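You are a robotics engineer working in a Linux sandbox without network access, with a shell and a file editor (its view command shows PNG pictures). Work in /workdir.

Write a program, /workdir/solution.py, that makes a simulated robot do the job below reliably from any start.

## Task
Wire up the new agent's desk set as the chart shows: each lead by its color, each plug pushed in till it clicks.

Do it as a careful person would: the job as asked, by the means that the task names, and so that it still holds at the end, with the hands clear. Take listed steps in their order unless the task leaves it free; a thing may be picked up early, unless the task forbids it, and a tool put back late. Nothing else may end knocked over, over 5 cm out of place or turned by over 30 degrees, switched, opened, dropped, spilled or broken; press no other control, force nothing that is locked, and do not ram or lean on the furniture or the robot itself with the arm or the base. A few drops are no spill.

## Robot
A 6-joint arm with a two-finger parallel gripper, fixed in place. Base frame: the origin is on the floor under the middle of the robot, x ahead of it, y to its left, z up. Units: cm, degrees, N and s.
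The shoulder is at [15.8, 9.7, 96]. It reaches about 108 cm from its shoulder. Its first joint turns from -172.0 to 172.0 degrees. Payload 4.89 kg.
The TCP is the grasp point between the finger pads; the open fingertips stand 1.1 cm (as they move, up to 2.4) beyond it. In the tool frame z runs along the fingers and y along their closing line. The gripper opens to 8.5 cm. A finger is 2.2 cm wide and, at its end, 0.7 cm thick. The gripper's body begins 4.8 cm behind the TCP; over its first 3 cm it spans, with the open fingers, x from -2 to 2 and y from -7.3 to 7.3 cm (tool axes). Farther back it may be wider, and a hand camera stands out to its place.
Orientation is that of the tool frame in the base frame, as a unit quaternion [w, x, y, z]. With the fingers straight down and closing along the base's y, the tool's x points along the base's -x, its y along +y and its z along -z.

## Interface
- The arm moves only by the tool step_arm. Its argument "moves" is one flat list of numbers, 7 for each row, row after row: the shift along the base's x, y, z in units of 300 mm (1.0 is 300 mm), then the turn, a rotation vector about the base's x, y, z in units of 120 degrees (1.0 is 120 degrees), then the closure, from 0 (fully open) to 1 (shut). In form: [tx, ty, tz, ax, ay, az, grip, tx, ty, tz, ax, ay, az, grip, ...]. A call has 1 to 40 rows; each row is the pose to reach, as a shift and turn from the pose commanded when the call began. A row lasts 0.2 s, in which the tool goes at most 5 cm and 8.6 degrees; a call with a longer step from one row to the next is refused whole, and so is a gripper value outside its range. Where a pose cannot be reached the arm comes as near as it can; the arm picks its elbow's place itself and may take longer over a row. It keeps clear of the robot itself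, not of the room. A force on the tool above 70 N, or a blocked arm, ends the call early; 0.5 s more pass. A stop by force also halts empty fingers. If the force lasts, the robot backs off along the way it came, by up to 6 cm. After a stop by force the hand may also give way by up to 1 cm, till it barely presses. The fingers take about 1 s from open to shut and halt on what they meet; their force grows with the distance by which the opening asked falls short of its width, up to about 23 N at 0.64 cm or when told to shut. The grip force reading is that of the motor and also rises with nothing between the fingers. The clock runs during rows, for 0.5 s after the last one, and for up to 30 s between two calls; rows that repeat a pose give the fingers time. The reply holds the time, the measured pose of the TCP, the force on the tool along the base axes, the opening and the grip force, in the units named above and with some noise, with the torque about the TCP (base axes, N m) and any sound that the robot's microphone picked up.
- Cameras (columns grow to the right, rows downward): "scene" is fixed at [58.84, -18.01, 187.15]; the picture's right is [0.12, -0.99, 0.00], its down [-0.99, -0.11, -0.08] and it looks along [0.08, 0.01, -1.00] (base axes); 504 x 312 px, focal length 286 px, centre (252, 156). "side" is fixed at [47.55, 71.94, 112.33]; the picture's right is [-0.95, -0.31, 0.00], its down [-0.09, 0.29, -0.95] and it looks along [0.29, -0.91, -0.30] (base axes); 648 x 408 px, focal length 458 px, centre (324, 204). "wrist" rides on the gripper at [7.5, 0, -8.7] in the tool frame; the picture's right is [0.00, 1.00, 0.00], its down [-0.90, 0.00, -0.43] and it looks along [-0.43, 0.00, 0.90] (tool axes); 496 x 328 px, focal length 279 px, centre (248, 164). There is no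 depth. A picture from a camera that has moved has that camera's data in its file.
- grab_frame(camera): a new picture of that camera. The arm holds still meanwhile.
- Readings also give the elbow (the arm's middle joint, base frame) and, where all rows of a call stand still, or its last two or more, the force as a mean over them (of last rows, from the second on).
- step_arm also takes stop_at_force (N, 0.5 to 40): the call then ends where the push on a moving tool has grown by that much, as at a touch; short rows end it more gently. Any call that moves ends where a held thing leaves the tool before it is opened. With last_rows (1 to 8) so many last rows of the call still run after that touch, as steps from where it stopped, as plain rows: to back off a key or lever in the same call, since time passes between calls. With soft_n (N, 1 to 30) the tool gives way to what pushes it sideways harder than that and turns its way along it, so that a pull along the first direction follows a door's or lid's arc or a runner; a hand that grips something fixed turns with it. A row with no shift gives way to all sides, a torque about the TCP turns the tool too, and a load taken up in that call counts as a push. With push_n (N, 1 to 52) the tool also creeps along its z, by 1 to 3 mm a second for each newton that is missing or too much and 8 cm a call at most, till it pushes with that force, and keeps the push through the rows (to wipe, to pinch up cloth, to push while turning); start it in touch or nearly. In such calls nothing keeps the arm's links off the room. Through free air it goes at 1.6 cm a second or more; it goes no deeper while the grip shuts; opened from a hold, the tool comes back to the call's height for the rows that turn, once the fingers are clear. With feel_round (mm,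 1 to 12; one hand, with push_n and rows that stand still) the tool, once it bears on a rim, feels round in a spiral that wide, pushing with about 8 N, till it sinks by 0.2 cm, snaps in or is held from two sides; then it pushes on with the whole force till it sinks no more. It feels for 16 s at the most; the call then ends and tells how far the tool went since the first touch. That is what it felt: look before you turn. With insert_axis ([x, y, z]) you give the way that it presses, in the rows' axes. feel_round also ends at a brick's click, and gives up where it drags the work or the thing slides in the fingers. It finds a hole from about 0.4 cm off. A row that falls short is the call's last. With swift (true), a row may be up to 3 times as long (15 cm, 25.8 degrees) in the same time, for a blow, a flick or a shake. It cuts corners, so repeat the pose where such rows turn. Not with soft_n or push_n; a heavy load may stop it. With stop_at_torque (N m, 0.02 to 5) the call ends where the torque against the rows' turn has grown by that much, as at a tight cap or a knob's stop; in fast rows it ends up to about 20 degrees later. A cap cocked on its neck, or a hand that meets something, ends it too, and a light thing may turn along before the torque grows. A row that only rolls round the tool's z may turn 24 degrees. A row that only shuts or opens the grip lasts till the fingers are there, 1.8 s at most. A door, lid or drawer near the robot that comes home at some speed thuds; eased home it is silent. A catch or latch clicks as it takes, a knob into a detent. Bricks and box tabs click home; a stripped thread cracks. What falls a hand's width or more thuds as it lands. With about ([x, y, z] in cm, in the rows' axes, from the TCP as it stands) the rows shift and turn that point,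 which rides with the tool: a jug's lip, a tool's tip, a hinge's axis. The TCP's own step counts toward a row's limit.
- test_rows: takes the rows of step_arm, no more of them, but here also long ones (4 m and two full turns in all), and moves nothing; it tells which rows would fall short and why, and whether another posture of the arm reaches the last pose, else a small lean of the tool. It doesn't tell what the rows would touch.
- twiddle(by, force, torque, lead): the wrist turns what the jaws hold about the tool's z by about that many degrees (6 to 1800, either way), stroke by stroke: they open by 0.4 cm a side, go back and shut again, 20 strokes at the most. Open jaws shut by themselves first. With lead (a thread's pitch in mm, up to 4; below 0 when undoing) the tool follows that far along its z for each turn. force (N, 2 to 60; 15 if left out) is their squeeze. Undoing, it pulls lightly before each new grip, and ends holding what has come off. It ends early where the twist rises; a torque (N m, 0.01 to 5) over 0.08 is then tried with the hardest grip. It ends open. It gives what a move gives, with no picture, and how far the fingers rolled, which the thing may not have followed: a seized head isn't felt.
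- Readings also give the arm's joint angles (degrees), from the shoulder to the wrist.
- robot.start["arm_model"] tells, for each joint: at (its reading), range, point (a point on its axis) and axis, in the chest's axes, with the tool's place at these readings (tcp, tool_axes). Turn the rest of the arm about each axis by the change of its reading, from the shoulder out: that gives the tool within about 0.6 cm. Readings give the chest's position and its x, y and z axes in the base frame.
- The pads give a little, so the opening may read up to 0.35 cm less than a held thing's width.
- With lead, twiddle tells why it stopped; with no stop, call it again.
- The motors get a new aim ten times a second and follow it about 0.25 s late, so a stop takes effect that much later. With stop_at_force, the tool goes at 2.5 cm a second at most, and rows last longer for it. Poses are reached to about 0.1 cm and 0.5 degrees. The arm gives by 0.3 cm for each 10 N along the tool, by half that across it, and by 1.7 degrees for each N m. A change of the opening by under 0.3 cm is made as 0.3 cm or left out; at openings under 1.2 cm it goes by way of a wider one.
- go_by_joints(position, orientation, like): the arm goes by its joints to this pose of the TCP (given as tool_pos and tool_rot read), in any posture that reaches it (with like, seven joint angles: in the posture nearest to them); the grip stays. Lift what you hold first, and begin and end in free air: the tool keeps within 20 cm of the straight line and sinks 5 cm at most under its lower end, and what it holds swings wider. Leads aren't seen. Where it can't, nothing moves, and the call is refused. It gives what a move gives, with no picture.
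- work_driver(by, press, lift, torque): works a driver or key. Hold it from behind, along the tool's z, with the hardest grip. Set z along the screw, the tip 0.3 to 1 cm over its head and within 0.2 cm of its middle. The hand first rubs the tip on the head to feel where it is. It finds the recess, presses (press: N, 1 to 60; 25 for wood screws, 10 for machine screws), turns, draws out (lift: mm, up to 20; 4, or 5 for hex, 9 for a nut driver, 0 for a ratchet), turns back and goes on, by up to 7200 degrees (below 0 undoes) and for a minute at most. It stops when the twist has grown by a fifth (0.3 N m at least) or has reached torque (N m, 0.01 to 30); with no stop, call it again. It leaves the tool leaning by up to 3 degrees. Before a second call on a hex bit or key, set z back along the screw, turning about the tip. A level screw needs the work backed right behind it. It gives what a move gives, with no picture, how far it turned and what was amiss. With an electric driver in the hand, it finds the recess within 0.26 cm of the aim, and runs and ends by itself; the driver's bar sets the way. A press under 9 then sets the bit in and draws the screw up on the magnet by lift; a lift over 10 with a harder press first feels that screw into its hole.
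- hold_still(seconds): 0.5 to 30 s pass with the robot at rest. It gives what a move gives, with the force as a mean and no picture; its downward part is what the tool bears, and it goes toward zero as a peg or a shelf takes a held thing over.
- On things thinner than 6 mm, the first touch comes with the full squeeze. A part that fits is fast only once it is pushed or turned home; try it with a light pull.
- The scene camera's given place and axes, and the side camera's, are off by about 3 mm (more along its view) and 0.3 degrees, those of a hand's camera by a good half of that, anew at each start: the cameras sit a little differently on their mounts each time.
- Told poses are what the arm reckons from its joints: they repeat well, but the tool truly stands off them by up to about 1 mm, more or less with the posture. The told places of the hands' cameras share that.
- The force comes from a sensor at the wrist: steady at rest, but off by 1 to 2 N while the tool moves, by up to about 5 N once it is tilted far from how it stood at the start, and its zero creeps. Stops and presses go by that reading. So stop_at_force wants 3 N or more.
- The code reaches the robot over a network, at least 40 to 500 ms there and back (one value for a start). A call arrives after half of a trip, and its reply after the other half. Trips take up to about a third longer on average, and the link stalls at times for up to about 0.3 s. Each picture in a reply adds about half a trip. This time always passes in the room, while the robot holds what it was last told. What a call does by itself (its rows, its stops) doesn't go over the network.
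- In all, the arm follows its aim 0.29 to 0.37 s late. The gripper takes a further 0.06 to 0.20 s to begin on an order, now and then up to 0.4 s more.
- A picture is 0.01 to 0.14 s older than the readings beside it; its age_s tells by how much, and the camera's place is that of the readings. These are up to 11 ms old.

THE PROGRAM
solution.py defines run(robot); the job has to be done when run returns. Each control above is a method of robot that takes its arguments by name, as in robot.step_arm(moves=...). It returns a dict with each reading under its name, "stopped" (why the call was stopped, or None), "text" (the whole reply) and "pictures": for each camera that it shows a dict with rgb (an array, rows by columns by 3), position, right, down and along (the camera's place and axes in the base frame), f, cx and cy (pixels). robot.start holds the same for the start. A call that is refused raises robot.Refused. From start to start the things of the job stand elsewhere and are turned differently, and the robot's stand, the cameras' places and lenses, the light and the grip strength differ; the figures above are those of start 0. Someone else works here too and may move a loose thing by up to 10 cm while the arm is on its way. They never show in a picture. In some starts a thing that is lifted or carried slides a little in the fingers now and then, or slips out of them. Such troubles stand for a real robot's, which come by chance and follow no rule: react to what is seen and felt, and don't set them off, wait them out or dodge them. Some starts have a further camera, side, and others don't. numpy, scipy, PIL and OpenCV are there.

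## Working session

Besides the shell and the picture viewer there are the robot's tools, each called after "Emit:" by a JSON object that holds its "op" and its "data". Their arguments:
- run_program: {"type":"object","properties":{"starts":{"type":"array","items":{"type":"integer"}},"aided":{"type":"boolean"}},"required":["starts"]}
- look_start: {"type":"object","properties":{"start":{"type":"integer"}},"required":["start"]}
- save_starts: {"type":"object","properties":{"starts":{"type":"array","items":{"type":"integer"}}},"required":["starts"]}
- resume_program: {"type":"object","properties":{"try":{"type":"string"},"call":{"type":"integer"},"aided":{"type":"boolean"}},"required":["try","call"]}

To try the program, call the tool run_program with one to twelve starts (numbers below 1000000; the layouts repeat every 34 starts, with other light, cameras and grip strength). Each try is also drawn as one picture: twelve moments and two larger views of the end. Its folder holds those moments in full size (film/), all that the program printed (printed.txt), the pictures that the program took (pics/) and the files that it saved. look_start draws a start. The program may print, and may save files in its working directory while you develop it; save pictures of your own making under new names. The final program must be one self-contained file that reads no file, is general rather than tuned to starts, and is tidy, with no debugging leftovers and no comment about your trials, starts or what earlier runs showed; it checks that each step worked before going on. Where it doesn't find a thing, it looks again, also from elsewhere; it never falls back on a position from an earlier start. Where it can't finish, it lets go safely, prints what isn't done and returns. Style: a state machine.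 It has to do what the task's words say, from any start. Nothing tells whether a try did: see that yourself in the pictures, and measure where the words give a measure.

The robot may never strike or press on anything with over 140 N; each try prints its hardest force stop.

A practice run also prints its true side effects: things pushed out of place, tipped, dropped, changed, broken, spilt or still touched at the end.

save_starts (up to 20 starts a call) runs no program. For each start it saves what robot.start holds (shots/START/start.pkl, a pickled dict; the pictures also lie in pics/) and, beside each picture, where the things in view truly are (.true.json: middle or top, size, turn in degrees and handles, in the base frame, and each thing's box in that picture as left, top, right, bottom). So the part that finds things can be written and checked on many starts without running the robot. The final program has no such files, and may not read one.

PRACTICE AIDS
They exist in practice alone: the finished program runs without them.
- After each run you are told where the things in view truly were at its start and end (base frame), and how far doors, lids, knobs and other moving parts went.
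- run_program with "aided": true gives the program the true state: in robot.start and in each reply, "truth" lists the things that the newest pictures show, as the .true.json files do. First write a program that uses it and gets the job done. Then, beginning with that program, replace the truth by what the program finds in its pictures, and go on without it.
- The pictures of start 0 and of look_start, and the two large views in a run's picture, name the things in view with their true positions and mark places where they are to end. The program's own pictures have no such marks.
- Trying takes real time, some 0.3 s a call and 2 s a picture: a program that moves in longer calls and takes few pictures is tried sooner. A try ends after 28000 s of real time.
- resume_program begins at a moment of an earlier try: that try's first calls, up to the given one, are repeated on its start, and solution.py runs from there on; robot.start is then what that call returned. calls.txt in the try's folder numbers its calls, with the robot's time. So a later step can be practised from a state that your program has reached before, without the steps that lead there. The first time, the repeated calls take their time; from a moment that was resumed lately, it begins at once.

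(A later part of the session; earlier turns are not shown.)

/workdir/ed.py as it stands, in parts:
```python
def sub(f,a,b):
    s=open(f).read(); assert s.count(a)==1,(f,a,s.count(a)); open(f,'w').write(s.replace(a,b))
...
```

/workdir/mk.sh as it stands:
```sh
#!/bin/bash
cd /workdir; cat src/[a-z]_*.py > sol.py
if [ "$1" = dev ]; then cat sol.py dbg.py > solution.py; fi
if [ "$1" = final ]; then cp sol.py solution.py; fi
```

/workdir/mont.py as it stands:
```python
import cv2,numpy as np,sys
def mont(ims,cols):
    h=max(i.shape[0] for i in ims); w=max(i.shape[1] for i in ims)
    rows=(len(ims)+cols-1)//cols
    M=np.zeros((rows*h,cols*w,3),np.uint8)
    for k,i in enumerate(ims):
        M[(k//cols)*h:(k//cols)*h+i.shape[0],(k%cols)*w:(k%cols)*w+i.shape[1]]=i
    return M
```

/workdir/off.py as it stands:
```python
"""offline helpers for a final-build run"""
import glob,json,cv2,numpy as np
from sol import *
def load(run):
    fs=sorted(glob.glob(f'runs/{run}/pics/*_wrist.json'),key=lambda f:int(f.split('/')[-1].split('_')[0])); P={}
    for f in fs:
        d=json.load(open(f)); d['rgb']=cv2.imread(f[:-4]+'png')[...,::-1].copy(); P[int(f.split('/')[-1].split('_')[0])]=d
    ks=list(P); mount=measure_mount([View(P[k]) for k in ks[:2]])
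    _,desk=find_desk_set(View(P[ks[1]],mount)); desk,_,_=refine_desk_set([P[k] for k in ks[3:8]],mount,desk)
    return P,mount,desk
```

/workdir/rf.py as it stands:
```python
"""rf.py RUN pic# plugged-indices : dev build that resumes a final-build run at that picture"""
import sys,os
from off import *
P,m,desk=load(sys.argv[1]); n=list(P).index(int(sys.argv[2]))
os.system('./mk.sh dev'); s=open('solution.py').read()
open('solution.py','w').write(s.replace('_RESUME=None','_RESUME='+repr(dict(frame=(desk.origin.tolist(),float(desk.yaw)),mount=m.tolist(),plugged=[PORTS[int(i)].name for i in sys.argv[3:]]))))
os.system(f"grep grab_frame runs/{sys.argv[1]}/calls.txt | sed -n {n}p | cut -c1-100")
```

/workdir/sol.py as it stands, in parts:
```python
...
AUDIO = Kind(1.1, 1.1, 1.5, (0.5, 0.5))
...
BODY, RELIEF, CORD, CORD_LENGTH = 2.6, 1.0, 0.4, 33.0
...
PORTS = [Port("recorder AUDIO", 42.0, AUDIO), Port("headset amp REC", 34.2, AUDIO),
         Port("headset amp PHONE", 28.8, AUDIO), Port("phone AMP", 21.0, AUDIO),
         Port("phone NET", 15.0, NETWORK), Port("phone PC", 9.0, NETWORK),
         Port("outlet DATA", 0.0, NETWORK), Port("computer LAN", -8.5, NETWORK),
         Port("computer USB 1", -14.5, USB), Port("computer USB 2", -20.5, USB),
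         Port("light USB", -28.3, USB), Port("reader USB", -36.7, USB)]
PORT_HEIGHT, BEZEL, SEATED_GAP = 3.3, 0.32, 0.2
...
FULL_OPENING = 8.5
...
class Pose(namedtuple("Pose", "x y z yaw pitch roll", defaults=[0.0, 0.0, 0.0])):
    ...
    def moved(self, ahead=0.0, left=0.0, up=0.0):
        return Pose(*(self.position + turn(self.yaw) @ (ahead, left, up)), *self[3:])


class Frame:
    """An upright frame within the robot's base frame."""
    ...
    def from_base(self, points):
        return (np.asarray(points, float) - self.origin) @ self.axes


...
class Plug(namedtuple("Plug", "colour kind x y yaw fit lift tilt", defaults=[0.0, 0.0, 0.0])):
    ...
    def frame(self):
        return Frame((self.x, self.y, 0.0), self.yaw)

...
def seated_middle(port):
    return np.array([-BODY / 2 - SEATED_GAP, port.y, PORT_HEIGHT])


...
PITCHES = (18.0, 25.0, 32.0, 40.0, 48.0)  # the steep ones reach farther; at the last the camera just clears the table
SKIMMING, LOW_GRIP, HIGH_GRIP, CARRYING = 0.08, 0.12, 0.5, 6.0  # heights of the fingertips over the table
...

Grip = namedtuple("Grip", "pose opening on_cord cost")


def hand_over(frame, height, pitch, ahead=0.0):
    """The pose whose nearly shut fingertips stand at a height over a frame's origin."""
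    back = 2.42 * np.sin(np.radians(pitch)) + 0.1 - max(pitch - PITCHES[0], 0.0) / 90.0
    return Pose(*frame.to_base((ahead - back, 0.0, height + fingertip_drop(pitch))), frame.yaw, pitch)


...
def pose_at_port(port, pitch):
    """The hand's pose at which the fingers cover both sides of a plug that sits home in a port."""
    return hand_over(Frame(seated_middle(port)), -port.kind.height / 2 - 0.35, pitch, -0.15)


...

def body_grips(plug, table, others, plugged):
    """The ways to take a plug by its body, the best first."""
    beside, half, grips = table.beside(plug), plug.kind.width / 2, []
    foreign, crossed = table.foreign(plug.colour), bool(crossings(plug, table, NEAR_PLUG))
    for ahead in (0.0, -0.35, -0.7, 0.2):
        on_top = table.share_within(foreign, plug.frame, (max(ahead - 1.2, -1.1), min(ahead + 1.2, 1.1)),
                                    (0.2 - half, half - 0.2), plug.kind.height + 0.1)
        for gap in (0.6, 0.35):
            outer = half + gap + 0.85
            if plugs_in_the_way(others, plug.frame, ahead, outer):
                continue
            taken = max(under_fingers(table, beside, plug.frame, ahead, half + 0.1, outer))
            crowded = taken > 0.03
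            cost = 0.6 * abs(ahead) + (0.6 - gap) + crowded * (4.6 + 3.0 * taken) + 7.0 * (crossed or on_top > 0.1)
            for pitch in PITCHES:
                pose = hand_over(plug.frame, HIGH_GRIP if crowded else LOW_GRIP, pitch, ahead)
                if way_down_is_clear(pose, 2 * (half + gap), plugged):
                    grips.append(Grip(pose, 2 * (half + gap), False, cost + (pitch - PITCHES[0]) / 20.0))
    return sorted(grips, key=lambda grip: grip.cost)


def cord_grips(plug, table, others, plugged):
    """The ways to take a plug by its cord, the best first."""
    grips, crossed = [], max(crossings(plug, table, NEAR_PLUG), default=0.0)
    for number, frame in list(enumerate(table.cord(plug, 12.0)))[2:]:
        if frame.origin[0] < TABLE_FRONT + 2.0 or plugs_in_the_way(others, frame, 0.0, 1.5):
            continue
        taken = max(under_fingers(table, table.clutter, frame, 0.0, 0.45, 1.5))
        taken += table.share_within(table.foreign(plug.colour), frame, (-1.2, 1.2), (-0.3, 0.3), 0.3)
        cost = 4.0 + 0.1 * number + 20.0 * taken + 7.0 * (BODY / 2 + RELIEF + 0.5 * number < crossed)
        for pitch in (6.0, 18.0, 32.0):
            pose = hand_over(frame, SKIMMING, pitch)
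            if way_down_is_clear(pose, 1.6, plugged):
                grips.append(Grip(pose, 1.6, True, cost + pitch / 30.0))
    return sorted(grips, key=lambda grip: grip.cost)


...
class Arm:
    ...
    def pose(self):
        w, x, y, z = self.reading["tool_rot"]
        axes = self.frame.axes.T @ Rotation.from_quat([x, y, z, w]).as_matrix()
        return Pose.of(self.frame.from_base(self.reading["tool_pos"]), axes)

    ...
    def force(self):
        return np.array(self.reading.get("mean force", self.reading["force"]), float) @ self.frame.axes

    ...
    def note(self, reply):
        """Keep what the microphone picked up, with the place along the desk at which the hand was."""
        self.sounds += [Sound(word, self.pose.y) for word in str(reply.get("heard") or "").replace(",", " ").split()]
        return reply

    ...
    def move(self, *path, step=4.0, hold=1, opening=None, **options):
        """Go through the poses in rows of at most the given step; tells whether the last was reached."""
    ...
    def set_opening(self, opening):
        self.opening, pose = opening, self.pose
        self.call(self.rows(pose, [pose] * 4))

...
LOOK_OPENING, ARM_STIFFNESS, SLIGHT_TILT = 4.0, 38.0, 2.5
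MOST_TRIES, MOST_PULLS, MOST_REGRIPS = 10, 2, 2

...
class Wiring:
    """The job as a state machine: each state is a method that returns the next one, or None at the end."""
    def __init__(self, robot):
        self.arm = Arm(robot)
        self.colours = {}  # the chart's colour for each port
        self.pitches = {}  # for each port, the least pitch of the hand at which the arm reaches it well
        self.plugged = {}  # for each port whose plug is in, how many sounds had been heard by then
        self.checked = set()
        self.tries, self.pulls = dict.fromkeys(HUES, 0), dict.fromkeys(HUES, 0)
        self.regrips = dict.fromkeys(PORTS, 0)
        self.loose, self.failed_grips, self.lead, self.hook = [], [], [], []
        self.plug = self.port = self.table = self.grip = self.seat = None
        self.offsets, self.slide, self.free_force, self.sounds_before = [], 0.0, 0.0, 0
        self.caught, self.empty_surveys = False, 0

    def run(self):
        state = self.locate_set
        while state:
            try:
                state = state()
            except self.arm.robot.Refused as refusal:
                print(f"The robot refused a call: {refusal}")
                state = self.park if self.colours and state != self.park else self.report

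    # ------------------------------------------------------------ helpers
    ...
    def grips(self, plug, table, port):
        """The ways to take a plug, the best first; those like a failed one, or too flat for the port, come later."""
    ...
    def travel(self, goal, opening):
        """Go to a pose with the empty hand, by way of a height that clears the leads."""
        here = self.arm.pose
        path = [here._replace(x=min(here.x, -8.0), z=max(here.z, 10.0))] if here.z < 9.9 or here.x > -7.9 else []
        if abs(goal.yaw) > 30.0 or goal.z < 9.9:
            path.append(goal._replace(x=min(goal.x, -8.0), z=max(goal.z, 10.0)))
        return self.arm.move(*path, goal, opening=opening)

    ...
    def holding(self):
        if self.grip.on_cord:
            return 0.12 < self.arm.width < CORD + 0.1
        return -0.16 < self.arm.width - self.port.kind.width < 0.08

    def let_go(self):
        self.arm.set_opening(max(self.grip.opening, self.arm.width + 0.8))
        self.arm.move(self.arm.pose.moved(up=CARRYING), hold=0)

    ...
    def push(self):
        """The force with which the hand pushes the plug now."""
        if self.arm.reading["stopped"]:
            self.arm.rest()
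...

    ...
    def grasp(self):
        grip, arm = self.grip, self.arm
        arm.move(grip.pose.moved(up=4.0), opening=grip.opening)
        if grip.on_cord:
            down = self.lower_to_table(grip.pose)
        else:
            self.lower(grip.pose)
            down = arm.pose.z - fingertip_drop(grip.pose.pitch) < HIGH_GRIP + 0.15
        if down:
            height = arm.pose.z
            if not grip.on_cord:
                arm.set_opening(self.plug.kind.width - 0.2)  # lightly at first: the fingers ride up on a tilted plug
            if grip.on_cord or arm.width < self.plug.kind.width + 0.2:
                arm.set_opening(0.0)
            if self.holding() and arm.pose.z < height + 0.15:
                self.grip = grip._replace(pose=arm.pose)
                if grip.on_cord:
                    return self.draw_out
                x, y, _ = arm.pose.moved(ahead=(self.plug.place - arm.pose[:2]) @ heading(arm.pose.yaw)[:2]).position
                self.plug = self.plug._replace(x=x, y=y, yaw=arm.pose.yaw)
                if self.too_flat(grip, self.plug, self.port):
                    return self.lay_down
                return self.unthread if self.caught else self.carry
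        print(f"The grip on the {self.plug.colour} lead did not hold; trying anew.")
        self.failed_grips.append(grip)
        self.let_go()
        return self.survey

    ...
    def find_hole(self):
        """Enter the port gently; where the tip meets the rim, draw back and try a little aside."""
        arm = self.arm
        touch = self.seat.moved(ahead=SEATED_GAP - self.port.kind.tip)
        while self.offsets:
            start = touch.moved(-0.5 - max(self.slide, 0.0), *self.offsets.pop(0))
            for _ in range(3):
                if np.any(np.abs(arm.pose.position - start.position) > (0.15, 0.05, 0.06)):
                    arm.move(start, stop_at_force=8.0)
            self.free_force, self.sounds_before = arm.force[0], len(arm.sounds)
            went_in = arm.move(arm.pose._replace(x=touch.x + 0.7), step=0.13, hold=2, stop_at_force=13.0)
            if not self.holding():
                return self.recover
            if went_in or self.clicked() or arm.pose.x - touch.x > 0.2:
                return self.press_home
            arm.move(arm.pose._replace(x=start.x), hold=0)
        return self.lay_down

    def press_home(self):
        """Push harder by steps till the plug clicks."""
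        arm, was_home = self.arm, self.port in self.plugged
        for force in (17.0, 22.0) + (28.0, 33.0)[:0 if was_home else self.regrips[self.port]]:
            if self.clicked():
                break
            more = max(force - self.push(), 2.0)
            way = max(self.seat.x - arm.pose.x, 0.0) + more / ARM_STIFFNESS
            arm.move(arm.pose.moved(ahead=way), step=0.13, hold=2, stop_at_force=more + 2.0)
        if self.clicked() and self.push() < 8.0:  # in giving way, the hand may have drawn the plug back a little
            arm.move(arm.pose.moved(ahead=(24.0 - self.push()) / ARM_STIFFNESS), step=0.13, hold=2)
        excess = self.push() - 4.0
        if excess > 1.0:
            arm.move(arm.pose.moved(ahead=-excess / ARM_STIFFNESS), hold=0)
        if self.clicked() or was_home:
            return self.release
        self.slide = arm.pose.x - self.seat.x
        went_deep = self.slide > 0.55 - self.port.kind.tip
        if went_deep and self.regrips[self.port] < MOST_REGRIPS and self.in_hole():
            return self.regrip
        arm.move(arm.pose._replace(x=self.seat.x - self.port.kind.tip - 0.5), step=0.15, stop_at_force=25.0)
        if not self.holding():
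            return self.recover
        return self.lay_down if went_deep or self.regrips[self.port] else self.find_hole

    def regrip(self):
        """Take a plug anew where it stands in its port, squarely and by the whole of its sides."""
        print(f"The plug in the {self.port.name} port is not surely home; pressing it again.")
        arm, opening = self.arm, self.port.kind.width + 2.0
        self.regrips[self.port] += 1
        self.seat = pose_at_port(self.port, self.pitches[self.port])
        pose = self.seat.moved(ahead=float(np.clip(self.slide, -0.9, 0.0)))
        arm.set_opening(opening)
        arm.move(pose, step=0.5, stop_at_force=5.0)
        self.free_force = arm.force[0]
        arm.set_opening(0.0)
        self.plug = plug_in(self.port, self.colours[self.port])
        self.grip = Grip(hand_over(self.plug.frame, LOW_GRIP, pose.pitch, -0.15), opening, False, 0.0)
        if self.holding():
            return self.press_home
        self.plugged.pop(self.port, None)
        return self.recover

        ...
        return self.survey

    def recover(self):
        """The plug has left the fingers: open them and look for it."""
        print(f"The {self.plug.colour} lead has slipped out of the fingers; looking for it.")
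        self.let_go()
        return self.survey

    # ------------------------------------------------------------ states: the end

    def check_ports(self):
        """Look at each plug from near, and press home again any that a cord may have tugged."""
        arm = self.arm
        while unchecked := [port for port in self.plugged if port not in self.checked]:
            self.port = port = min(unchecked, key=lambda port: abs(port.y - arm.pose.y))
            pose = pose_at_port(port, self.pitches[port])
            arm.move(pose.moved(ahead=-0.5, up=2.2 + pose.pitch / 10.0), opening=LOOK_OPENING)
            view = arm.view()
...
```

```bash
cd /workdir && cut -c1-220 runs/036_start314351/printed.txt | grep -v '^ *$' | tail -70
```

```text
1045 #3 survey [0.9s] red(-21.1 18.9 -134 f0.89)
1045 #3 choose [0.1s] red(-21.1 18.9 -134 f0.89) -> headset amp REC then inspect
      TILT -1.4 lift 0.17 (-21.22 18.96) ['red(-21.3 18.9 -134 f0.92)', 'red(-21.4 18.9 -133 f0.81)'] None
1055 #5 inspect [0.1s] red(-21.3 18.9 -134 f0.92) -> headset amp REC grip (-20.72 19.48 2.76 -133.61 18.00) cord=False open 2.3 cost 0.0
      fingers 0.9 at z 0.17 -> z 0.16 w 1.52 F (-0.89 0.59 0.53)
The grip on the red lead did not hold; trying anew.
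      fingers 2.3 at z 0.16 -> z 0.16 w 2.33 F (-1.00 0.53 0.38)
1065 #5 grasp [0.0s] tipz 0.12 w 2.33 FAILED
1070 #6 survey [0.3s] red(-21.1 18.9 -134 f0.89)
1070 #6 choose [0.1s] red(-21.1 18.9 -134 f0.89) -> headset amp REC then inspect
      TILT -1.5 lift 0.18 (-21.18 18.95) ['red(-21.3 18.9 -133 f0.92)', 'red(-21.4 18.9 -132 f0.81)'] None
1080 #8 inspect [0.1s] red(-21.3 18.9 -133 f0.92) -> headset amp REC grip (-20.69 19.48 2.76 -133.32 18.00) cord=False open 2.3 cost 4.0
      fingers 0.9 at z 0.06 -> z 0.07 w 1.52 F (-0.22 0.80 0.51)
The grip on the red lead did not hold; trying anew.
      fingers 2.3 at z 0.07 -> z 0.07 w 2.33 F (-0.08 0.73 0.37)
1092 #8 grasp [0.0s] tipz 0.12 w 2.33 FAILED
1097 #9 survey [0.4s] red(-21.1 18.9 -134 f0.90)
1097 #9 choose [0.1s] red(-21.1 18.9 -134 f0.90) -> headset amp REC then inspect
      TILT -1.9 lift 0.15 (-21.15 18.93) ['red(-21.2 18.9 -134 f0.92)', 'red(-21.3 18.9 -132 f0.82)'] None
1106 #11 inspect [0.1s] red(-21.2 18.9 -134 f0.92) -> headset amp REC grip (-16.56 23.59 2.60 -138.56 6.00) cord=True open 1.6 cost 6.6
      call (-16.53 23.64 2.60) F (-0.60 -0.10 2.20) w 1.6 4.0 stopped in row 8: the force on the tool changed by as much as was aske 
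      fingers 0.0 at z 0.18 -> z 0.19 w 0.33 F (-0.49 -0.05 0.29)
1115 #11 grasp [0.0s] tipz 0.19 w 0.33 
1118 #11 draw_out [0.0s] 
      call (-25.60 20.42 8.69) F (3.20 2.90 -1.00) w 0.33 7.0 stopped in row 22: the force on the tool changed by as much as was ask 
1138 #11 lay_down [0.8s] 
1140 #12 survey [0.5s] red(-21.4 19.5 -31 f0.83)
1140 #12 choose [0.2s] red(-21.4 19.5 -31 f0.83) -> headset amp REC then inspect
      TILT -26.6 lift 0.77 (-21.72 19.80) ['red(-21.2 19.5 -42 f0.82)', 'red(-21.4 19.1 -13 f0.72)'] None
      TILT -20.2 lift 1.05 (-21.90 19.91) ['red(-21.2 19.5 -42 f0.82)', 'red(-20.7 19.9 -58 f0.82)'] None
1150 #15 inspect [0.2s] red(-21.9 19.9 -42 f0.82) -> headset amp REC grip (-22.53 20.47 2.76 -41.62 18.00) cord=False open 2.3 cost 0.0
      fingers 0.9 at z 0.09 -> z 0.08 w 1.07 F (-0.76 -1.58 0.62)
      fingers 0.0 at z 0.08 -> z 0.08 w 1.07 F (-0.74 -1.65 0.66)
1160 #15 grasp [0.0s] tipz 0.08 w 1.07 
      rear y=34.2 -0.34 -0.12 fit 0.88
1174 #16 carry [0.3s] seat (-2.62 34.35 4.13 0.00 38.38) w 1.12
      call (-4.67 34.32 4.06) F (-5.70 -4.70 -2.20) w 1.12 8.0  
      call (-4.67 34.33 4.14) F (-1.20 -3.70 0.10) w 1.12 8.0 stopped in row 2: the force on the tool changed by as much as was aske 
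      call (-4.67 34.32 4.10) F (-0.70 -3.50 -0.30) w 1.12 8.0 stopped in row 2: the force on the tool changed by as much as was aske 
      call (-4.67 34.33 4.14) F (-0.90 -3.60 -0.20) w 1.12 13.0 stopped in row 6: the force on the tool changed by as much as was aske 
      call (-4.66 34.32 4.14) F (-10.90 -3.80 2.40) w 1.12 None  
      call (-4.68 34.34 4.07) F (-16.40 -5.20 4.00) w 1.12 8.0  
      call (-4.54 34.36 3.74) F (-22.10 -4.80 2.50) w 1.12 8.0  
      call (-4.52 34.35 3.77) F (-25.20 -5.09 -0.30) w 1.12 8.0  
      call (-3.27 34.31 3.75) F (-1.60 -4.40 -2.40) w 1.12 13.0 stopped in row 10: the force on the tool changed by as much as was ask 
1188 #16 find_hole [0.0s] 
      call (-3.36 34.33 3.73) F (-2.74 -5.45 -4.40) w 1.12 None  
Traceback (most recent call last):
  File "solution.py", line 1521, in _run
    n=state.__name__; _N[0]=n; t=_tm.process_time(); state=state(); a=self.arm
                                                           ~~~~~^^
  File "solution.py", line 1371, in press_home
    arm.move(arm.pose.moved(ahead=way), step=0.13, hold=2, stop_at_force=more + 2.0)
    ~~~~~~~~^^^^^^^^^^^^^^^^^^^^^^^^^^^^^^^^^^^^^^^^^^^^^^^^^^^^^^^^^^^^^^^^^^^^^^^^
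  File "solution.py", line 925, in move
    if not self.call(self.rows(self.pose, part + part[-1:] * (0 if poses else hold)), **options):
           ~~~~~~~~~^^^^^^^^^^^^^^^^^^^^^^^^^^^^^^^^^^^^^^^^^^^^^^^^^^^^^^^^^^^^^^^^^^^^^^^^^^^^
  File "solution.py", line 1485, in _c
    r=_call(self,rows,**o)
  File "solution.py", line 907, in call
    self.reading = self.note(self.robot.step_arm(moves=rows, **options))
                             ~~~~~~~~~~~~~~~~~~~^^^^^^^^^^^^^^^^^^^^^^^
Refused: 41.45992187517356 is not a number from 0.5 to 40
SUMMARY t=1189 plugged 11 {'inspect': 4, 'grasp': 4, 'draw_out': 1, 'carry': 1, 'find_hole': 1, 'lay_down': 1} []
```

```bash
cd /workdir && cat pv.py; python pv.py 036_start314351 4 5 13 14 15 16; python rf.py 035_start314351 379 4 6 7 8 9 10 11
```

```text
import sys,pickle,cv2,numpy as np
from mont import mont
L=pickle.load(open(f'runs/{sys.argv[1]}/log.pkl','rb')); ims=[]
for k in map(int,sys.argv[2:]):
    l=L[k-1]; im=l['pic']['rgb'][::-1,::-1,::-1].copy(); im=(255*(im/255)**.8).astype(np.uint8)
    cv2.putText(im,'#%d %s t%.0f'%(k,l['tag'],l['t']),(3,320),0,.5,(255,255,255),1); ims.append(im)
cv2.imwrite('v/a.png',mont(ims,3 if len(ims)>4 else 2))
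337 532.8 s grab_frame
```

View /workdir/v/a.png

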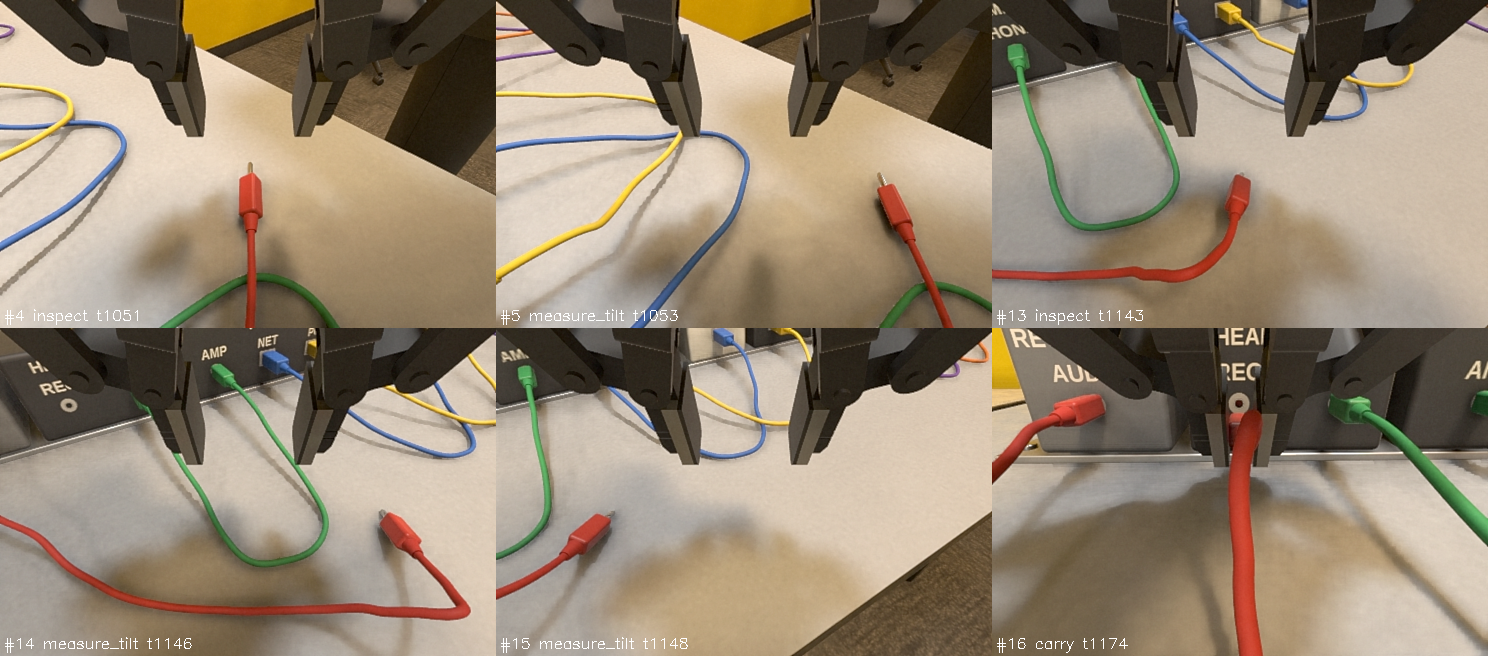

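Emit:
{"op": "resume_program", "data": {"try": "035_start314351", "call": 336}}

```text
start 314351: the program ran to its end; ended at 1063 s after 341 calls; force stops 0; side effects: none; picture: runs/037_start314351/film.png
truly, at the start (base frame, cm): red lead middle [61.6, 1.3, 74.4]; red plug middle [73.7, 3.8, 74.5], turned -92.0 degrees; red plug middle [71.9, -2.0, 74.5], turned -91.0 degrees; green lead middle [50.8, 8.8, 74.3]; green plug middle [62.4, 8.7, 74.5], turned -105.0 degrees; green plug middle [60.8, 3.0, 74.6], turned -108.0 degrees; blue lead middle [62.0, -19.8, 74.3]; blue plug middle [73.3, -22.5, 74.6], turned -119.0 degrees; blue plug middle [70.4, -27.8, 74.6], turned -119.0 degrees; yellow lead middle [57.1, -4.9, 74.4]; yellow plug middle [67.8, -5.8, 74.7], turned -115.0 degrees; yellow plug middle [67.3, -11.7, 74.6], turned -112.0 degrees; purple lead middle [60.6, -57.0, 74.3]; purple plug middle [68.1, -48.4, 74.5], turned -56.0 degrees; purple plug middle [71.4, -53.3, 74.5], turned -56.0 degrees; orange lead middle [54.8, -42.5, 74.3]
truly, at the end (base frame, cm): red lead middle [65.0, 16.1, 75.4]; red plug middle [75.3, 21.5, 77.3], turned -90.0 degrees; red plug middle [75.3, 13.7, 77.3], turned -90.0 degrees; green lead middle [64.3, 4.5, 75.8]; green plug middle [75.3, 8.3, 77.3], turned -90.0 degrees; green plug middle [75.3, 0.5, 77.3], turned -90.0 degrees; blue lead middle [64.7, -13.1, 75.7]; blue plug middle [75.3, -5.5, 77.3], turned -90.0 degrees; blue plug middle [75.3, -20.5, 77.3], turned -90.0 degrees; yellow lead middle [65.2, -19.2, 76.4]; yellow plug middle [75.3, -11.5, 77.3], turned -90.0 degrees; yellow plug middle [75.3, -29.0, 77.3], turned -90.0 degrees; purple lead middle [64.6, -41.9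, 75.7]; purple plug middle [75.1, -35.0, 77.3], turned -90.0 degrees; purple plug middle [75.1, -48.8, 77.3], turned -90.0 degrees; orange lead middle [64.8, -49.1, 75.8]
                                                                                                                                                                                                                                                                                                                                                                                                                                                                                                                                                                                                                                                                                                                                                                                                                                                                                                                                                                                                                                                                                                                                                                                                                                                                                                                                                                                                                                                                                                                                                                                                                                                                                                                                                                                                                                                                                                                                                                                                                                                                                                                                                                                                                                                                                                                    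                                                                                                                               
SUMMARY t=1063 plugged 12 {'inspect': 11, 'grasp': 11, 'draw_out': 3, 'unthread': 1, 'carry': 5, 'find_hole': 5, 'regrip': 1, 'lay_down': 3} []
```

```bash
cd /workdir && cut -c1-170 runs/037_start314351/printed.txt | grep -v '^ *$' | grep -v 'choose\|survey\|rear' | head -64
```

```text
      TILT -5.8 lift 0.71 (-10.92 14.82) ['yel(-10.5 15.1 40 f0.87)', 'yel(-10.2 14.8 44 f0.87)'] None
      TILT -11.3 lift 0.29 (-10.69 15.01) ['yel(-10.5 15.1 40 f0.87)', 'yel(-10.6 15.3 32 f0.73)'] None
553 #6 inspect [0.0s] yel(-10.9 14.8 40 f0.87) -> phone PC grip (-15.95 11.34 2.60 25.34 6.00) cord=True open 1.6 cost 9.4
      call (-15.93 11.33 2.82) F (0.50 -0.60 2.40) w 1.6 4.0 stopped in row 6: the force on the tool changed by as much as was aske 
The grip on the yellow lead did not hold; trying anew.
      fingers 2.4 at z 0.30 -> z 0.27 w 2.40 F (0.16 -0.24 1.00)
562 #6 grasp [0.0s] tipz 0.08 w 2.40 FAILED
      TILT -5.6 lift 0.66 (-10.91 14.80) ['yel(-10.5 15.1 39 f0.87)', 'yel(-10.2 14.8 43 f0.87)'] None
      TILT -11.6 lift 0.18 (-10.62 15.01) ['yel(-10.5 15.1 39 f0.87)', 'yel(-10.7 15.1 30 f0.70)'] None
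578 #11 inspect [0.0s] yel(-10.9 14.8 39 f0.87) -> phone PC grip (-14.22 12.30 2.60 34.28 6.00) cord=True open 1.6 cost 12.4
      call (-14.15 12.27 2.78) F (0.10 -0.40 0.50) w 1.6 4.0 stopped in row 6: the force on the tool changed by as much as was aske 
The grip on the yellow lead did not hold; trying anew.
      fingers 2.4 at z 0.26 -> z 0.28 w 2.40 F (0.20 -0.59 -0.24)
586 #11 grasp [0.0s] tipz 0.08 w 2.40 FAILED
      TILT -4.7 lift 0.60 (-11.08 15.04) ['yel(-10.7 15.3 41 f0.88)', 'yel(-10.5 15.0 45 f0.84)'] None
      TILT -13.7 lift 0.24 (-10.88 15.21) ['yel(-10.7 15.3 41 f0.88)', 'yel(-10.8 15.4 31 f0.77)'] None
603 #16 inspect [0.0s] yel(-11.1 15.0 41 f0.88) -> phone PC grip (-15.64 11.76 2.72 26.50 18.00) cord=True open 1.6 cost 15.3
      call (-15.66 11.77 3.04) F (0.70 -1.00 1.50) w 1.6 4.0 stopped in row 5: the force on the tool changed by as much as was aske 
The grip on the yellow lead did not hold; trying anew.
      fingers 2.4 at z 0.40 -> z 0.43 w 2.40 F (0.37 -0.94 0.46)
611 #16 grasp [0.0s] tipz 0.08 w 2.40 FAILED
      TILT -7.4 lift 0.29 (-11.03 14.99) ['yel(-10.9 15.1 39 f0.86)', 'yel(-10.7 15.1 44 f0.91)'] None
      TILT -7.6 lift 0.14 (-10.95 15.07) ['yel(-10.9 15.1 39 f0.86)', 'yel(-10.9 15.2 33 f0.74)'] None
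627 #21 inspect [0.0s] yel(-11.0 15.0 39 f0.86) -> phone PC grip (-16.78 10.77 2.72 38.68 18.00) cord=True open 1.6 cost 17.8
      call (-16.77 10.72 2.67) F (0.70 -1.50 1.90) w 1.6 4.0 stopped in row 8: the force on the tool changed by as much as was aske 
      fingers 0.0 at z 0.14 -> z 0.16 w 0.28 F (0.71 -1.53 0.43)
635 #21 grasp [0.0s] tipz 0.16 w 0.28 
638 #21 draw_out [0.0s] 
655 #21 lay_down [0.5s] 
      TILT -0.2 lift 0.20 (-16.71 14.18) ['yel(-16.6 14.2 27 f0.88)', 'yel(-16.5 14.1 27 f0.88)'] None
668 #25 inspect [0.1s] yel(-16.6 14.2 27 f0.88) -> phone PC grip (-20.33 12.49 2.60 21.58 6.00) cord=True open 1.6 cost 4.4
      call (-20.32 12.55 2.47) F (-0.50 -0.70 -0.30) w 1.6 4.0 stopped in row 7: the force on the tool changed by as much as was aske 
      fingers 0.0 at z 0.07 -> z 0.07 w 0.28 F (-0.21 -0.31 -0.27)
676 #25 grasp [0.0s] tipz 0.07 w 0.28 
679 #25 draw_out [0.0s] 
696 #25 lay_down [0.4s] 
      TILT -0.9 lift 0.08 (-13.56 15.89) ['yel(-13.5 15.9 17 f0.90)', 'yel(-13.4 15.9 17 f0.87)'] None
710 #29 inspect [0.1s] yel(-13.5 15.9 17 f0.90) -> phone PC grip (-14.65 15.56 2.76 16.64 18.00) cord=False open 2.7 cost 0.2
      fingers 1.3 at z 0.08 -> z 0.08 w 1.52 F (0.02 -2.30 -0.22)
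      fingers 0.0 at z 0.08 -> z 0.08 w 1.52 F (-0.00 -2.31 -0.17)
719 #29 grasp [0.0s] tipz 0.08 w 1.52 
729 #30 carry [0.3s] seat (-2.72 9.03 5.42 0.00 18.27) w 1.48
      call (-4.56 9.06 5.41) F (0.30 -2.10 0.10) w 1.48 8.0  
      call (-3.30 9.08 5.44) F (-4.51 -1.30 -0.21) w 1.48 13.0  
734 #30 find_hole [0.0s] 
      call (-3.04 9.09 5.44) F (-1.20 -3.00 -1.40) w 1.48 14.190177428249802 stopped in row 7: the force on the tool changed by as much as was aske 
      call (-3.07 9.10 5.40) F (-0.87 -2.60 -1.33) w 1.48 None  
      call (-2.60 9.10 5.39) F (-16.08 -1.76 0.81) w 1.48 22.829889209919344  snap
      call (-2.62 9.10 5.36) F (-3.50 -2.40 -0.10) w 1.48 None  
741 #30 press_home [0.0s] 
744 #30 release [0.0s] 
      TILT -1.3 lift -0.05 (-14.38 29.26) ['gre(-14.4 29.3 -13 f0.93)', 'gre(-14.4 29.3 -12 f0.87)'] None
756 #34 inspect [0.1s] gre(-14.4 29.3 -13 f0.93) -> headset amp PHONE grip (-15.24 29.45 2.76 -12.81 18.00) cord=False open 2.3 cost 0.0
      fingers 0.9 at z 0.11 -> z 0.12 w 1.12 F (-0.19 -1.47 0.82)
      fingers 0.0 at z 0.12 -> z 0.13 w 1.12 F (-0.19 -1.68 0.72)
765 #34 grasp [0.0s] tipz 0.13 w 1.12 
775 #35 carry [0.2s] seat (-2.31 28.81 5.57 0.00 17.91) w 1.07
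      call (-4.25 28.82 5.63) F (0.30 -1.90 -0.10) w 1.07 8.0  
      call (-2.94 28.89 5.54) F (-2.77 -1.39 -0.13) w 1.07 13.0  
780 #35 find_hole [0.0s] 
      call (-2.24 28.88 5.57) F (-12.34 -0.56 1.27) w 1.07 15.930113110598285  snap
      call (-2.25 28.87 5.55) F (-4.90 0.00 0.50) w 1.07 None  
783 #35 press_home [0.0s] 
787 #35 release [0.0s] 
```

```bash
cd /workdir && python - <<'E'
import cv2
im=cv2.imread('runs/036_start314351/film.png'); print(im.shape)
cv2.imwrite('v/a.png',im[-430:])
E
```

```text
(1000, 1280, 3)
```

View /workdir/v/a.png

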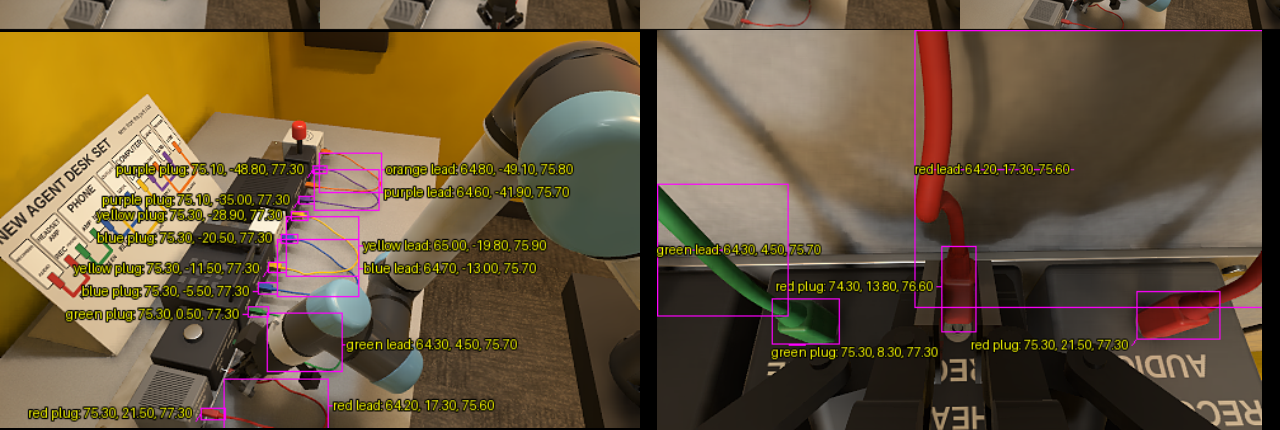

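```bash
cd /workdir && python - <<'E'
import glob,json,cv2,numpy as np
from mont import mont
def pics(s):
    fs=sorted(glob.glob(f'runs/035_start{s}/pics/*_wrist.json'),key=lambda f:int(f.split('/')[-1].split('_')[0]))
    return fs,np.array([json.load(open(f))['position'] for f in fs])
ims=[]
def add(s,ys,last=1):
    fs,P=pics(s)
    for y in ys:
        for i in [i for i in range(len(fs)) if abs(P[i,1]-y)<.6 and 87<P[i,2]<91 and P[i,0]>60][-last:]:
            im=cv2.imread(fs[i][:-4]+'png')[::-1,::-1]; im=(255*(im/255)**.8).astype(np.uint8)
            im=cv2.resize(im[90:300,158:338],(270,315),interpolation=cv2.INTER_CUBIC); cv2.putText(im,'%s %.1f'%(s,y),(3,308),0,.5,(255,255,255),1); ims.append(im)
add(100382,[-16.5,-34.1,-10.5]); add(424560,[-40.0],2); add(424560,[-53.8]); add(503250,[-40.9,-57.2,-5.5])
fs,P=pics(543663); i=[i for i in range(len(fs)-14,len(fs)) if P[i,2]<95]; i=min(i,key=lambda i:P[i,1])
im=cv2.imread(fs[i][:-4]+'png')[::-1,::-1]; ims.append(cv2.resize(im[118:328,158:338],(270,315)))
cv2.imwrite('v/a.png',mont(ims,5))
E
```

```text
(no output)
```

View /workdir/v/a.png

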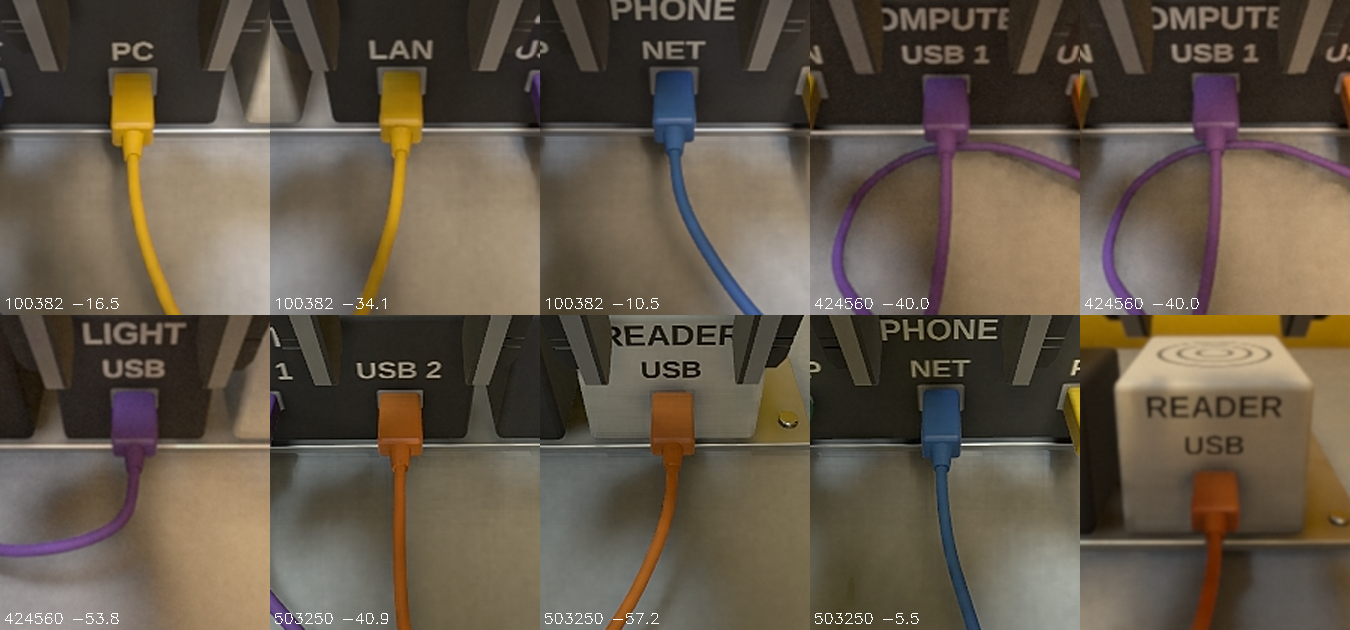

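```bash
cd /workdir && tail -3 runs/035_start100382/calls.txt && cat > pull_test.py <<'E'
import sys
from off import *
P,m,desk=load(sys.argv[1])
test='''
def run(robot):
    j=Wiring(robot); a=j.arm; a.frame=Frame(%r,%r); a.mount=np.array(%r)
    def tr(port):
        r=robot.grab_frame(camera="wrist"); a.note(r)
        t=[t for t in r['truth'] if t['name'].endswith('plug')]
        t=min(t,key=lambda t:np.linalg.norm(a.frame.from_base(t['centre'])-seated_middle(port)))
        return {k:v for k,v in t.items() if k not in('box','size')}
    for i in %r:
        port=PORTS[i]; pose=pose_at_port(port,18.0)
        j.travel(pose.moved(ahead=-0.5,up=4.0),port.kind.width+2.0); print(port.name,tr(port))
        a.move(pose,step=0.5,stop_at_force=5.0); f0=a.force; a.set_opening(0.0); print(' grip',a.width,a.force-f0,a.sounds)
        for k in range(3):
            a.move(a.pose.moved(ahead=-0.08),hold=2); print(' pull',np.round(a.pose[:3],2),np.round(a.force-f0,1),a.sounds)
            if abs(a.force[0]-f0[0])>5: break
        a.move(a.pose.moved(ahead=0.7),step=.13,hold=2); print(' push',np.round(a.pose[:3],2),np.round(a.force-f0,1),a.sounds)
        a.move(a.pose.moved(ahead=(a.force[0]-f0[0]+4)/38),hold=0)
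        a.set_opening(port.kind.width+1.1); a.move(pose.moved(ahead=-0.5,up=4.0)); print(port.name,tr(port))
'''%(desk.origin.tolist(),float(desk.yaw),m.tolist(),[int(i) for i in sys.argv[2:]])
open('solution.py','w').write(open('sol.py').read()+test)
E
python pull_test.py 035_start100382 5 7
```

```text
612 992.5 s step_arm
613 992.7 s grab_frame
614 997.0 s step_arm
```

Emit:
{"op": "resume_program", "data": {"try": "035_start100382", "call": 614, "aided": true}}

```text
start 100382: the program ran to its end; ended at 1036 s after 24 calls; force stops 0; side effects: none; picture: runs/038_start100382/film.png
truly, at the start (base frame, cm): red lead middle [58.8, -5.8, 74.3]; red plug middle [68.3, 0.9, 74.5], turned -70.0 degrees; red plug middle [70.4, -4.7, 74.5], turned -70.0 degrees; green lead middle [47.1, 12.8, 74.3]; green plug middle [58.5, 10.9, 74.5], turned -115.0 degrees; green plug middle [56.0, 5.4, 74.5], turned -115.0 degrees; blue lead middle [60.3, -19.4, 74.4]; blue plug middle [70.3, -25.0, 74.7], turned -132.0 degrees; blue plug middle [66.5, -29.2, 74.7], turned -132.0 degrees; yellow lead middle [61.0, -21.3, 74.4]; yellow plug middle [69.7, -13.7, 74.7], turned -64.0 degrees; yellow plug middle [72.3, -19.1, 74.6], turned -65.0 degrees; purple lead middle [53.1, -61.6, 74.3]; purple plug middle [60.2, -52.7, 74.5], turned -54.0 degrees; purple plug middle [63.7, -57.5, 74.5], turned -54.0 degrees; orange lead middle [56.8, -48.5, 74.3]
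truly, at the end (base frame, cm): red lead middle [64.3, 12.7, 75.8]; red plug middle [75.3, 16.5, 77.3], turned -90.0 degrees; red plug middle [75.3, 8.7, 77.3], turned -90.0 degrees; green lead middle [64.4, -1.3, 75.8]; green plug middle [75.3, 3.3, 77.3], turned -90.0 degrees; green plug middle [75.3, -4.5, 77.3], turned -90.0 degrees; blue lead middle [66.2, -17.5, 76.0]; blue plug middle [75.3, -25.5, 77.3], turned -90.0 degrees; blue plug middle [75.3, -10.5, 77.3], turned -90.0 degrees; yellow lead middle [65.0, -25.3, 75.6]; yellow plug middle [75.3, -16.5, 77.3], turned -90.0 degrees; yellow plug middle [75.3, -34.0, 77.3], turned -90.0 degrees; purple lead middle [64.9, -46.2, 75.8]; purple plug middle [75.1, -40.0, 77.3], turned -90.0 degrees; purple plug middle [75.1, -53.8, 77.3], turned -90.0 degrees; orange lead middle [64.8, -54.1, 75.7]
phone PC {'name': 'yellow plug', 'centre': [75.3, -16.5, 77.2], 'yaw': -89.0, 'tilt': 92, 'foot_top_z': [76.5, 78.0]}
 grip 1.51 [-0.34940136  0.93022507  0.        ] []
 pull [-2.49  9.03  4.95] [-0.6  1.7 -0.1] []
 pull [-2.49  9.04  4.95] [ 3.  -0.  -0.1] []
 pull [-2.51  9.03  4.94] [ 6.6  0.8 -0.1] []
 push [-2.44  9.03  4.99] [-14.1   0.8   1.8] []
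phone PC {'name': 'yellow plug', 'centre': [75.3, -16.5, 77.3], 'yaw': -90.0, 'tilt': 90, 'foot_top_z': [76.6, 78.0]}
computer LAN {'name': 'yellow plug', 'centre': [75.3, -34.0, 77.3], 'yaw': -90.0, 'tilt': 90, 'foot_top_z': [76.6, 78.0]}
 grip 1.48 [-0.3094786   0.81019935  0.23      ] []
 pull [-2.57 -8.48  4.9 ] [ 2.9 -0.7  0.2] []
 pull [-2.57 -8.48  4.9 ] [ 3.  -0.6  0.2] []
 pull [-2.58 -8.49  4.89] [6.7 0.  0.2] []
 push [-2.54 -8.49  4.93] [-14.1   1.7   1.9] []
computer LAN {'name': 'yellow plug', 'centre': [75.3, -34.0, 77.3], 'yaw': -90.0, 'tilt': 90, 'foot_top_z': [76.6, 78.0]}
```

```bash
cd /workdir && cp -r src src_035 && cp sol.py final_035.py && cat ed.py && python - <<'E'
from ed import *
sub(C,'''Grip = namedtuple("Grip", "pose opening on_cord cost")
''','''Grip = namedtuple("Grip", "pose opening on_cord cost widths")  # widths: between which the shut fingers hold it alone
''')
sub(C,'''def body_grips(plug, table, others, plugged):''','''def body_widths(kind, crowded=False):
    """What a plug measures between the fingers. One that isn't keyed may be taken across its edges."""
    across = np.hypot(kind.width, kind.height) if kind is AUDIO and not crowded else kind.width
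    return kind.width - 0.16, across + 0.08


def body_grips(plug, table, others, plugged):''')
sub(C,'''                    grips.append(Grip(pose, 2 * (half + gap), False, cost + (pitch - PITCHES[0]) / 20.0))''',
'''                    grips.append(Grip(pose, 2 * (half + gap), False, cost + (pitch - PITCHES[0]) / 20.0,
                                      body_widths(plug.kind, crowded)))''')
sub(C,'''grips.append(Grip(pose, 1.6, True, cost + pitch / 30.0))''','''grips.append(Grip(pose, 1.6, True, cost + pitch / 30.0, (0.12, CORD + 0.1)))''')
sub(J,'''        if self.grip.on_cord:
            return 0.12 < self.arm.width < CORD + 0.1
        return -0.16 < self.arm.width - self.port.kind.width < 0.08
''','''        return self.grip.widths[0] < self.arm.width < self.grip.widths[1]
''')
sub(J,'''            if grip.on_cord or arm.width < self.plug.kind.width + 0.2:''','''            if grip.on_cord or arm.width < grip.widths[1] + 0.12:''')
sub(J,'''                self.plug = self.plug._replace(x=x, y=y, yaw=arm.pose.yaw)
''','''                lift = max(self.plug.lift, 0.2) if arm.width > self.plug.kind.width + 0.25 else self.plug.lift
                self.plug = self.plug._replace(x=x, y=y, yaw=arm.pose.yaw, lift=lift)
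''')
sub(J,'''        self.grip = Grip(hand_over(self.plug.frame, LOW_GRIP, pose.pitch, -0.15), opening, False, 0.0)
''','''        self.grip = Grip(hand_over(self.plug.frame, LOW_GRIP, pose.pitch, -0.15), opening, False, 0.0,
                         body_widths(self.port.kind))
''')
sub(J,'''            more = max(force - self.push(), 2.0)
''','''            more = float(np.clip(force - self.push(), 2.0, force))
''')
sub(J,'''        touch = self.seat.moved(ahead=SEATED_GAP - self.port.kind.tip)
''','''        touch, unhindered = self.seat.moved(ahead=SEATED_GAP - self.port.kind.tip), arm.force[0]
''')
sub(J,'''            self.free_force, self.sounds_before = arm.force[0], len(arm.sounds)
            went_in''','''            if unhindered - arm.force[0] > 9.0:  # blocked short of the port: the plug doesn't sit as it was taken
                arm.move(arm.pose.moved(ahead=-1.0), step=0.3, hold=0)
                break
            self.free_force, self.sounds_before = arm.force[0], len(arm.sounds)
            went_in''')
sub(J,'''        self.arm.set_opening(max(self.grip.opening, self.arm.width + 0.8))
''','''        self.arm.set_opening(float(np.clip(self.arm.width + 0.8, self.grip.opening, FULL_OPENING)))
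''')
sub(J,'''                state = self.park if self.colours and state != self.park else self.report
''','''                self.refusals += 1
                state = self.start_over if self.refusals <= MOST_REFUSALS + 1 else self.report
''')
sub(J,'''    # ------------------------------------------------------------ states: the end
''','''    def start_over(self):
        """A call was refused: let go of what is held and look round anew, unless that has happened too often."""
        if self.grip:
            self.let_go()
        if self.refusals > MOST_REFUSALS or not self.pitches:
            return self.park if self.colours else self.report
        return self.survey

    # ------------------------------------------------------------ states: the end
''')
sub(J,"MOST_TRIES, MOST_PULLS, MOST_REGRIPS = 10, 2, 2","MOST_TRIES, MOST_PULLS, MOST_REGRIPS, MOST_REFUSALS = 14, 2, 2, 3")
sub(J,"self.caught, self.empty_surveys = False, 0","self.caught, self.empty_surveys, self.refusals = False, 0, 0")
E
grep -n "Grip(" src/*.py; python rf.py 035_start314351 751 0 2 3 4 5 6 7 8 9 10 11; awk 'length>120' sol.py
```

```text
def sub(f,a,b):
    s=open(f).read(); assert s.count(a)==1,(f,a,s.count(a)); open(f,'w').write(s.replace(a,b))
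def between(f,a,b,new):
    s=open(f).read(); i=s.index(a); j=s.index(b,i) if b else len(s); open(f,'w').write(s[:i]+new+s[j:])
A,B,C,D,J=['src/%s.py'%n for n in('a_model','b_see','c_plan','d_arm','e_job')]
src/c_plan.py:100:                    grips.append(Grip(pose, 2 * (half + gap), False, cost + (pitch - PITCHES[0]) / 20.0,
src/c_plan.py:117:                grips.append(Grip(pose, 1.6, True, cost + pitch / 30.0, (0.12, CORD + 0.1)))
src/e_job.py:463:        self.grip = Grip(hand_over(self.plug.frame, LOW_GRIP, pose.pitch, -0.15), opening, False, 0.0,
697 1037.5 s grab_frame
```

Emit:
{"op": "resume_program", "data": {"try": "035_start314351", "call": 696}}

```text
start 314351: the program ran to its end; ended at 1135 s after 82 calls; force stops 0; side effects: none; picture: runs/039_start314351/film.png
truly, at the start (base frame, cm): red lead middle [61.6, 1.3, 74.4]; red plug middle [73.7, 3.8, 74.5], turned -92.0 degrees; red plug middle [71.9, -2.0, 74.5], turned -91.0 degrees; green lead middle [50.8, 8.8, 74.3]; green plug middle [62.4, 8.7, 74.5], turned -105.0 degrees; green plug middle [60.8, 3.0, 74.6], turned -108.0 degrees; blue lead middle [62.0, -19.8, 74.3]; blue plug middle [73.3, -22.5, 74.6], turned -119.0 degrees; blue plug middle [70.4, -27.8, 74.6], turned -119.0 degrees; yellow lead middle [57.1, -4.9, 74.4]; yellow plug middle [67.8, -5.8, 74.7], turned -115.0 degrees; yellow plug middle [67.3, -11.7, 74.6], turned -112.0 degrees; purple lead middle [60.6, -57.0, 74.3]; purple plug middle [68.1, -48.4, 74.5], turned -56.0 degrees; purple plug middle [71.4, -53.3, 74.5], turned -56.0 degrees; orange lead middle [54.8, -42.5, 74.3]
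truly, at the end (base frame, cm): red lead middle [65.3, 15.7, 75.7]; red plug middle [75.3, 21.5, 77.3], turned -90.0 degrees; red plug middle [75.3, 13.7, 77.3], turned -90.0 degrees; green lead middle [64.3, 4.5, 75.8]; green plug middle [75.3, 8.3, 77.3], turned -90.0 degrees; green plug middle [75.3, 0.5, 77.3], turned -90.0 degrees; blue lead middle [64.7, -13.0, 75.7]; blue plug middle [75.3, -5.5, 77.3], turned -90.0 degrees; blue plug middle [75.3, -20.5, 77.3], turned -90.0 degrees; yellow lead middle [65.0, -19.9, 75.9]; yellow plug middle [75.3, -11.5, 77.3], turned -90.0 degrees; yellow plug middle [75.3, -29.0, 77.3], turned -90.0 degrees; purple lead middle [64.6, -41.9, 75.7]; purple plug middle [75.1, -35.0, 77.3], turned -90.0 degrees; purple plug middle [75.1, -48.8, 77.3], turned -90.0 degrees; orange lead middle [64.8, -49.1, 75.8]
 
                                                                                                                                                                                                                                                                                                                                                                                                                                                                                                                                                                                                                                                                                                                                                                                                                                                                                                                                                                                                                                                                                                                                                                                                                                                                                                                                                                                                                                                                                                                                                                                           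                                                                                                                                                                                                                                                                                                                                                                                                                                                                                                                                                                                                                                                                                                                                                                                                                                                                                                     
SUMMARY t=1135 plugged 12 {'inspect': 1, 'grasp': 1, 'carry': 1, 'find_hole': 1, 'regrip': 1} []
```

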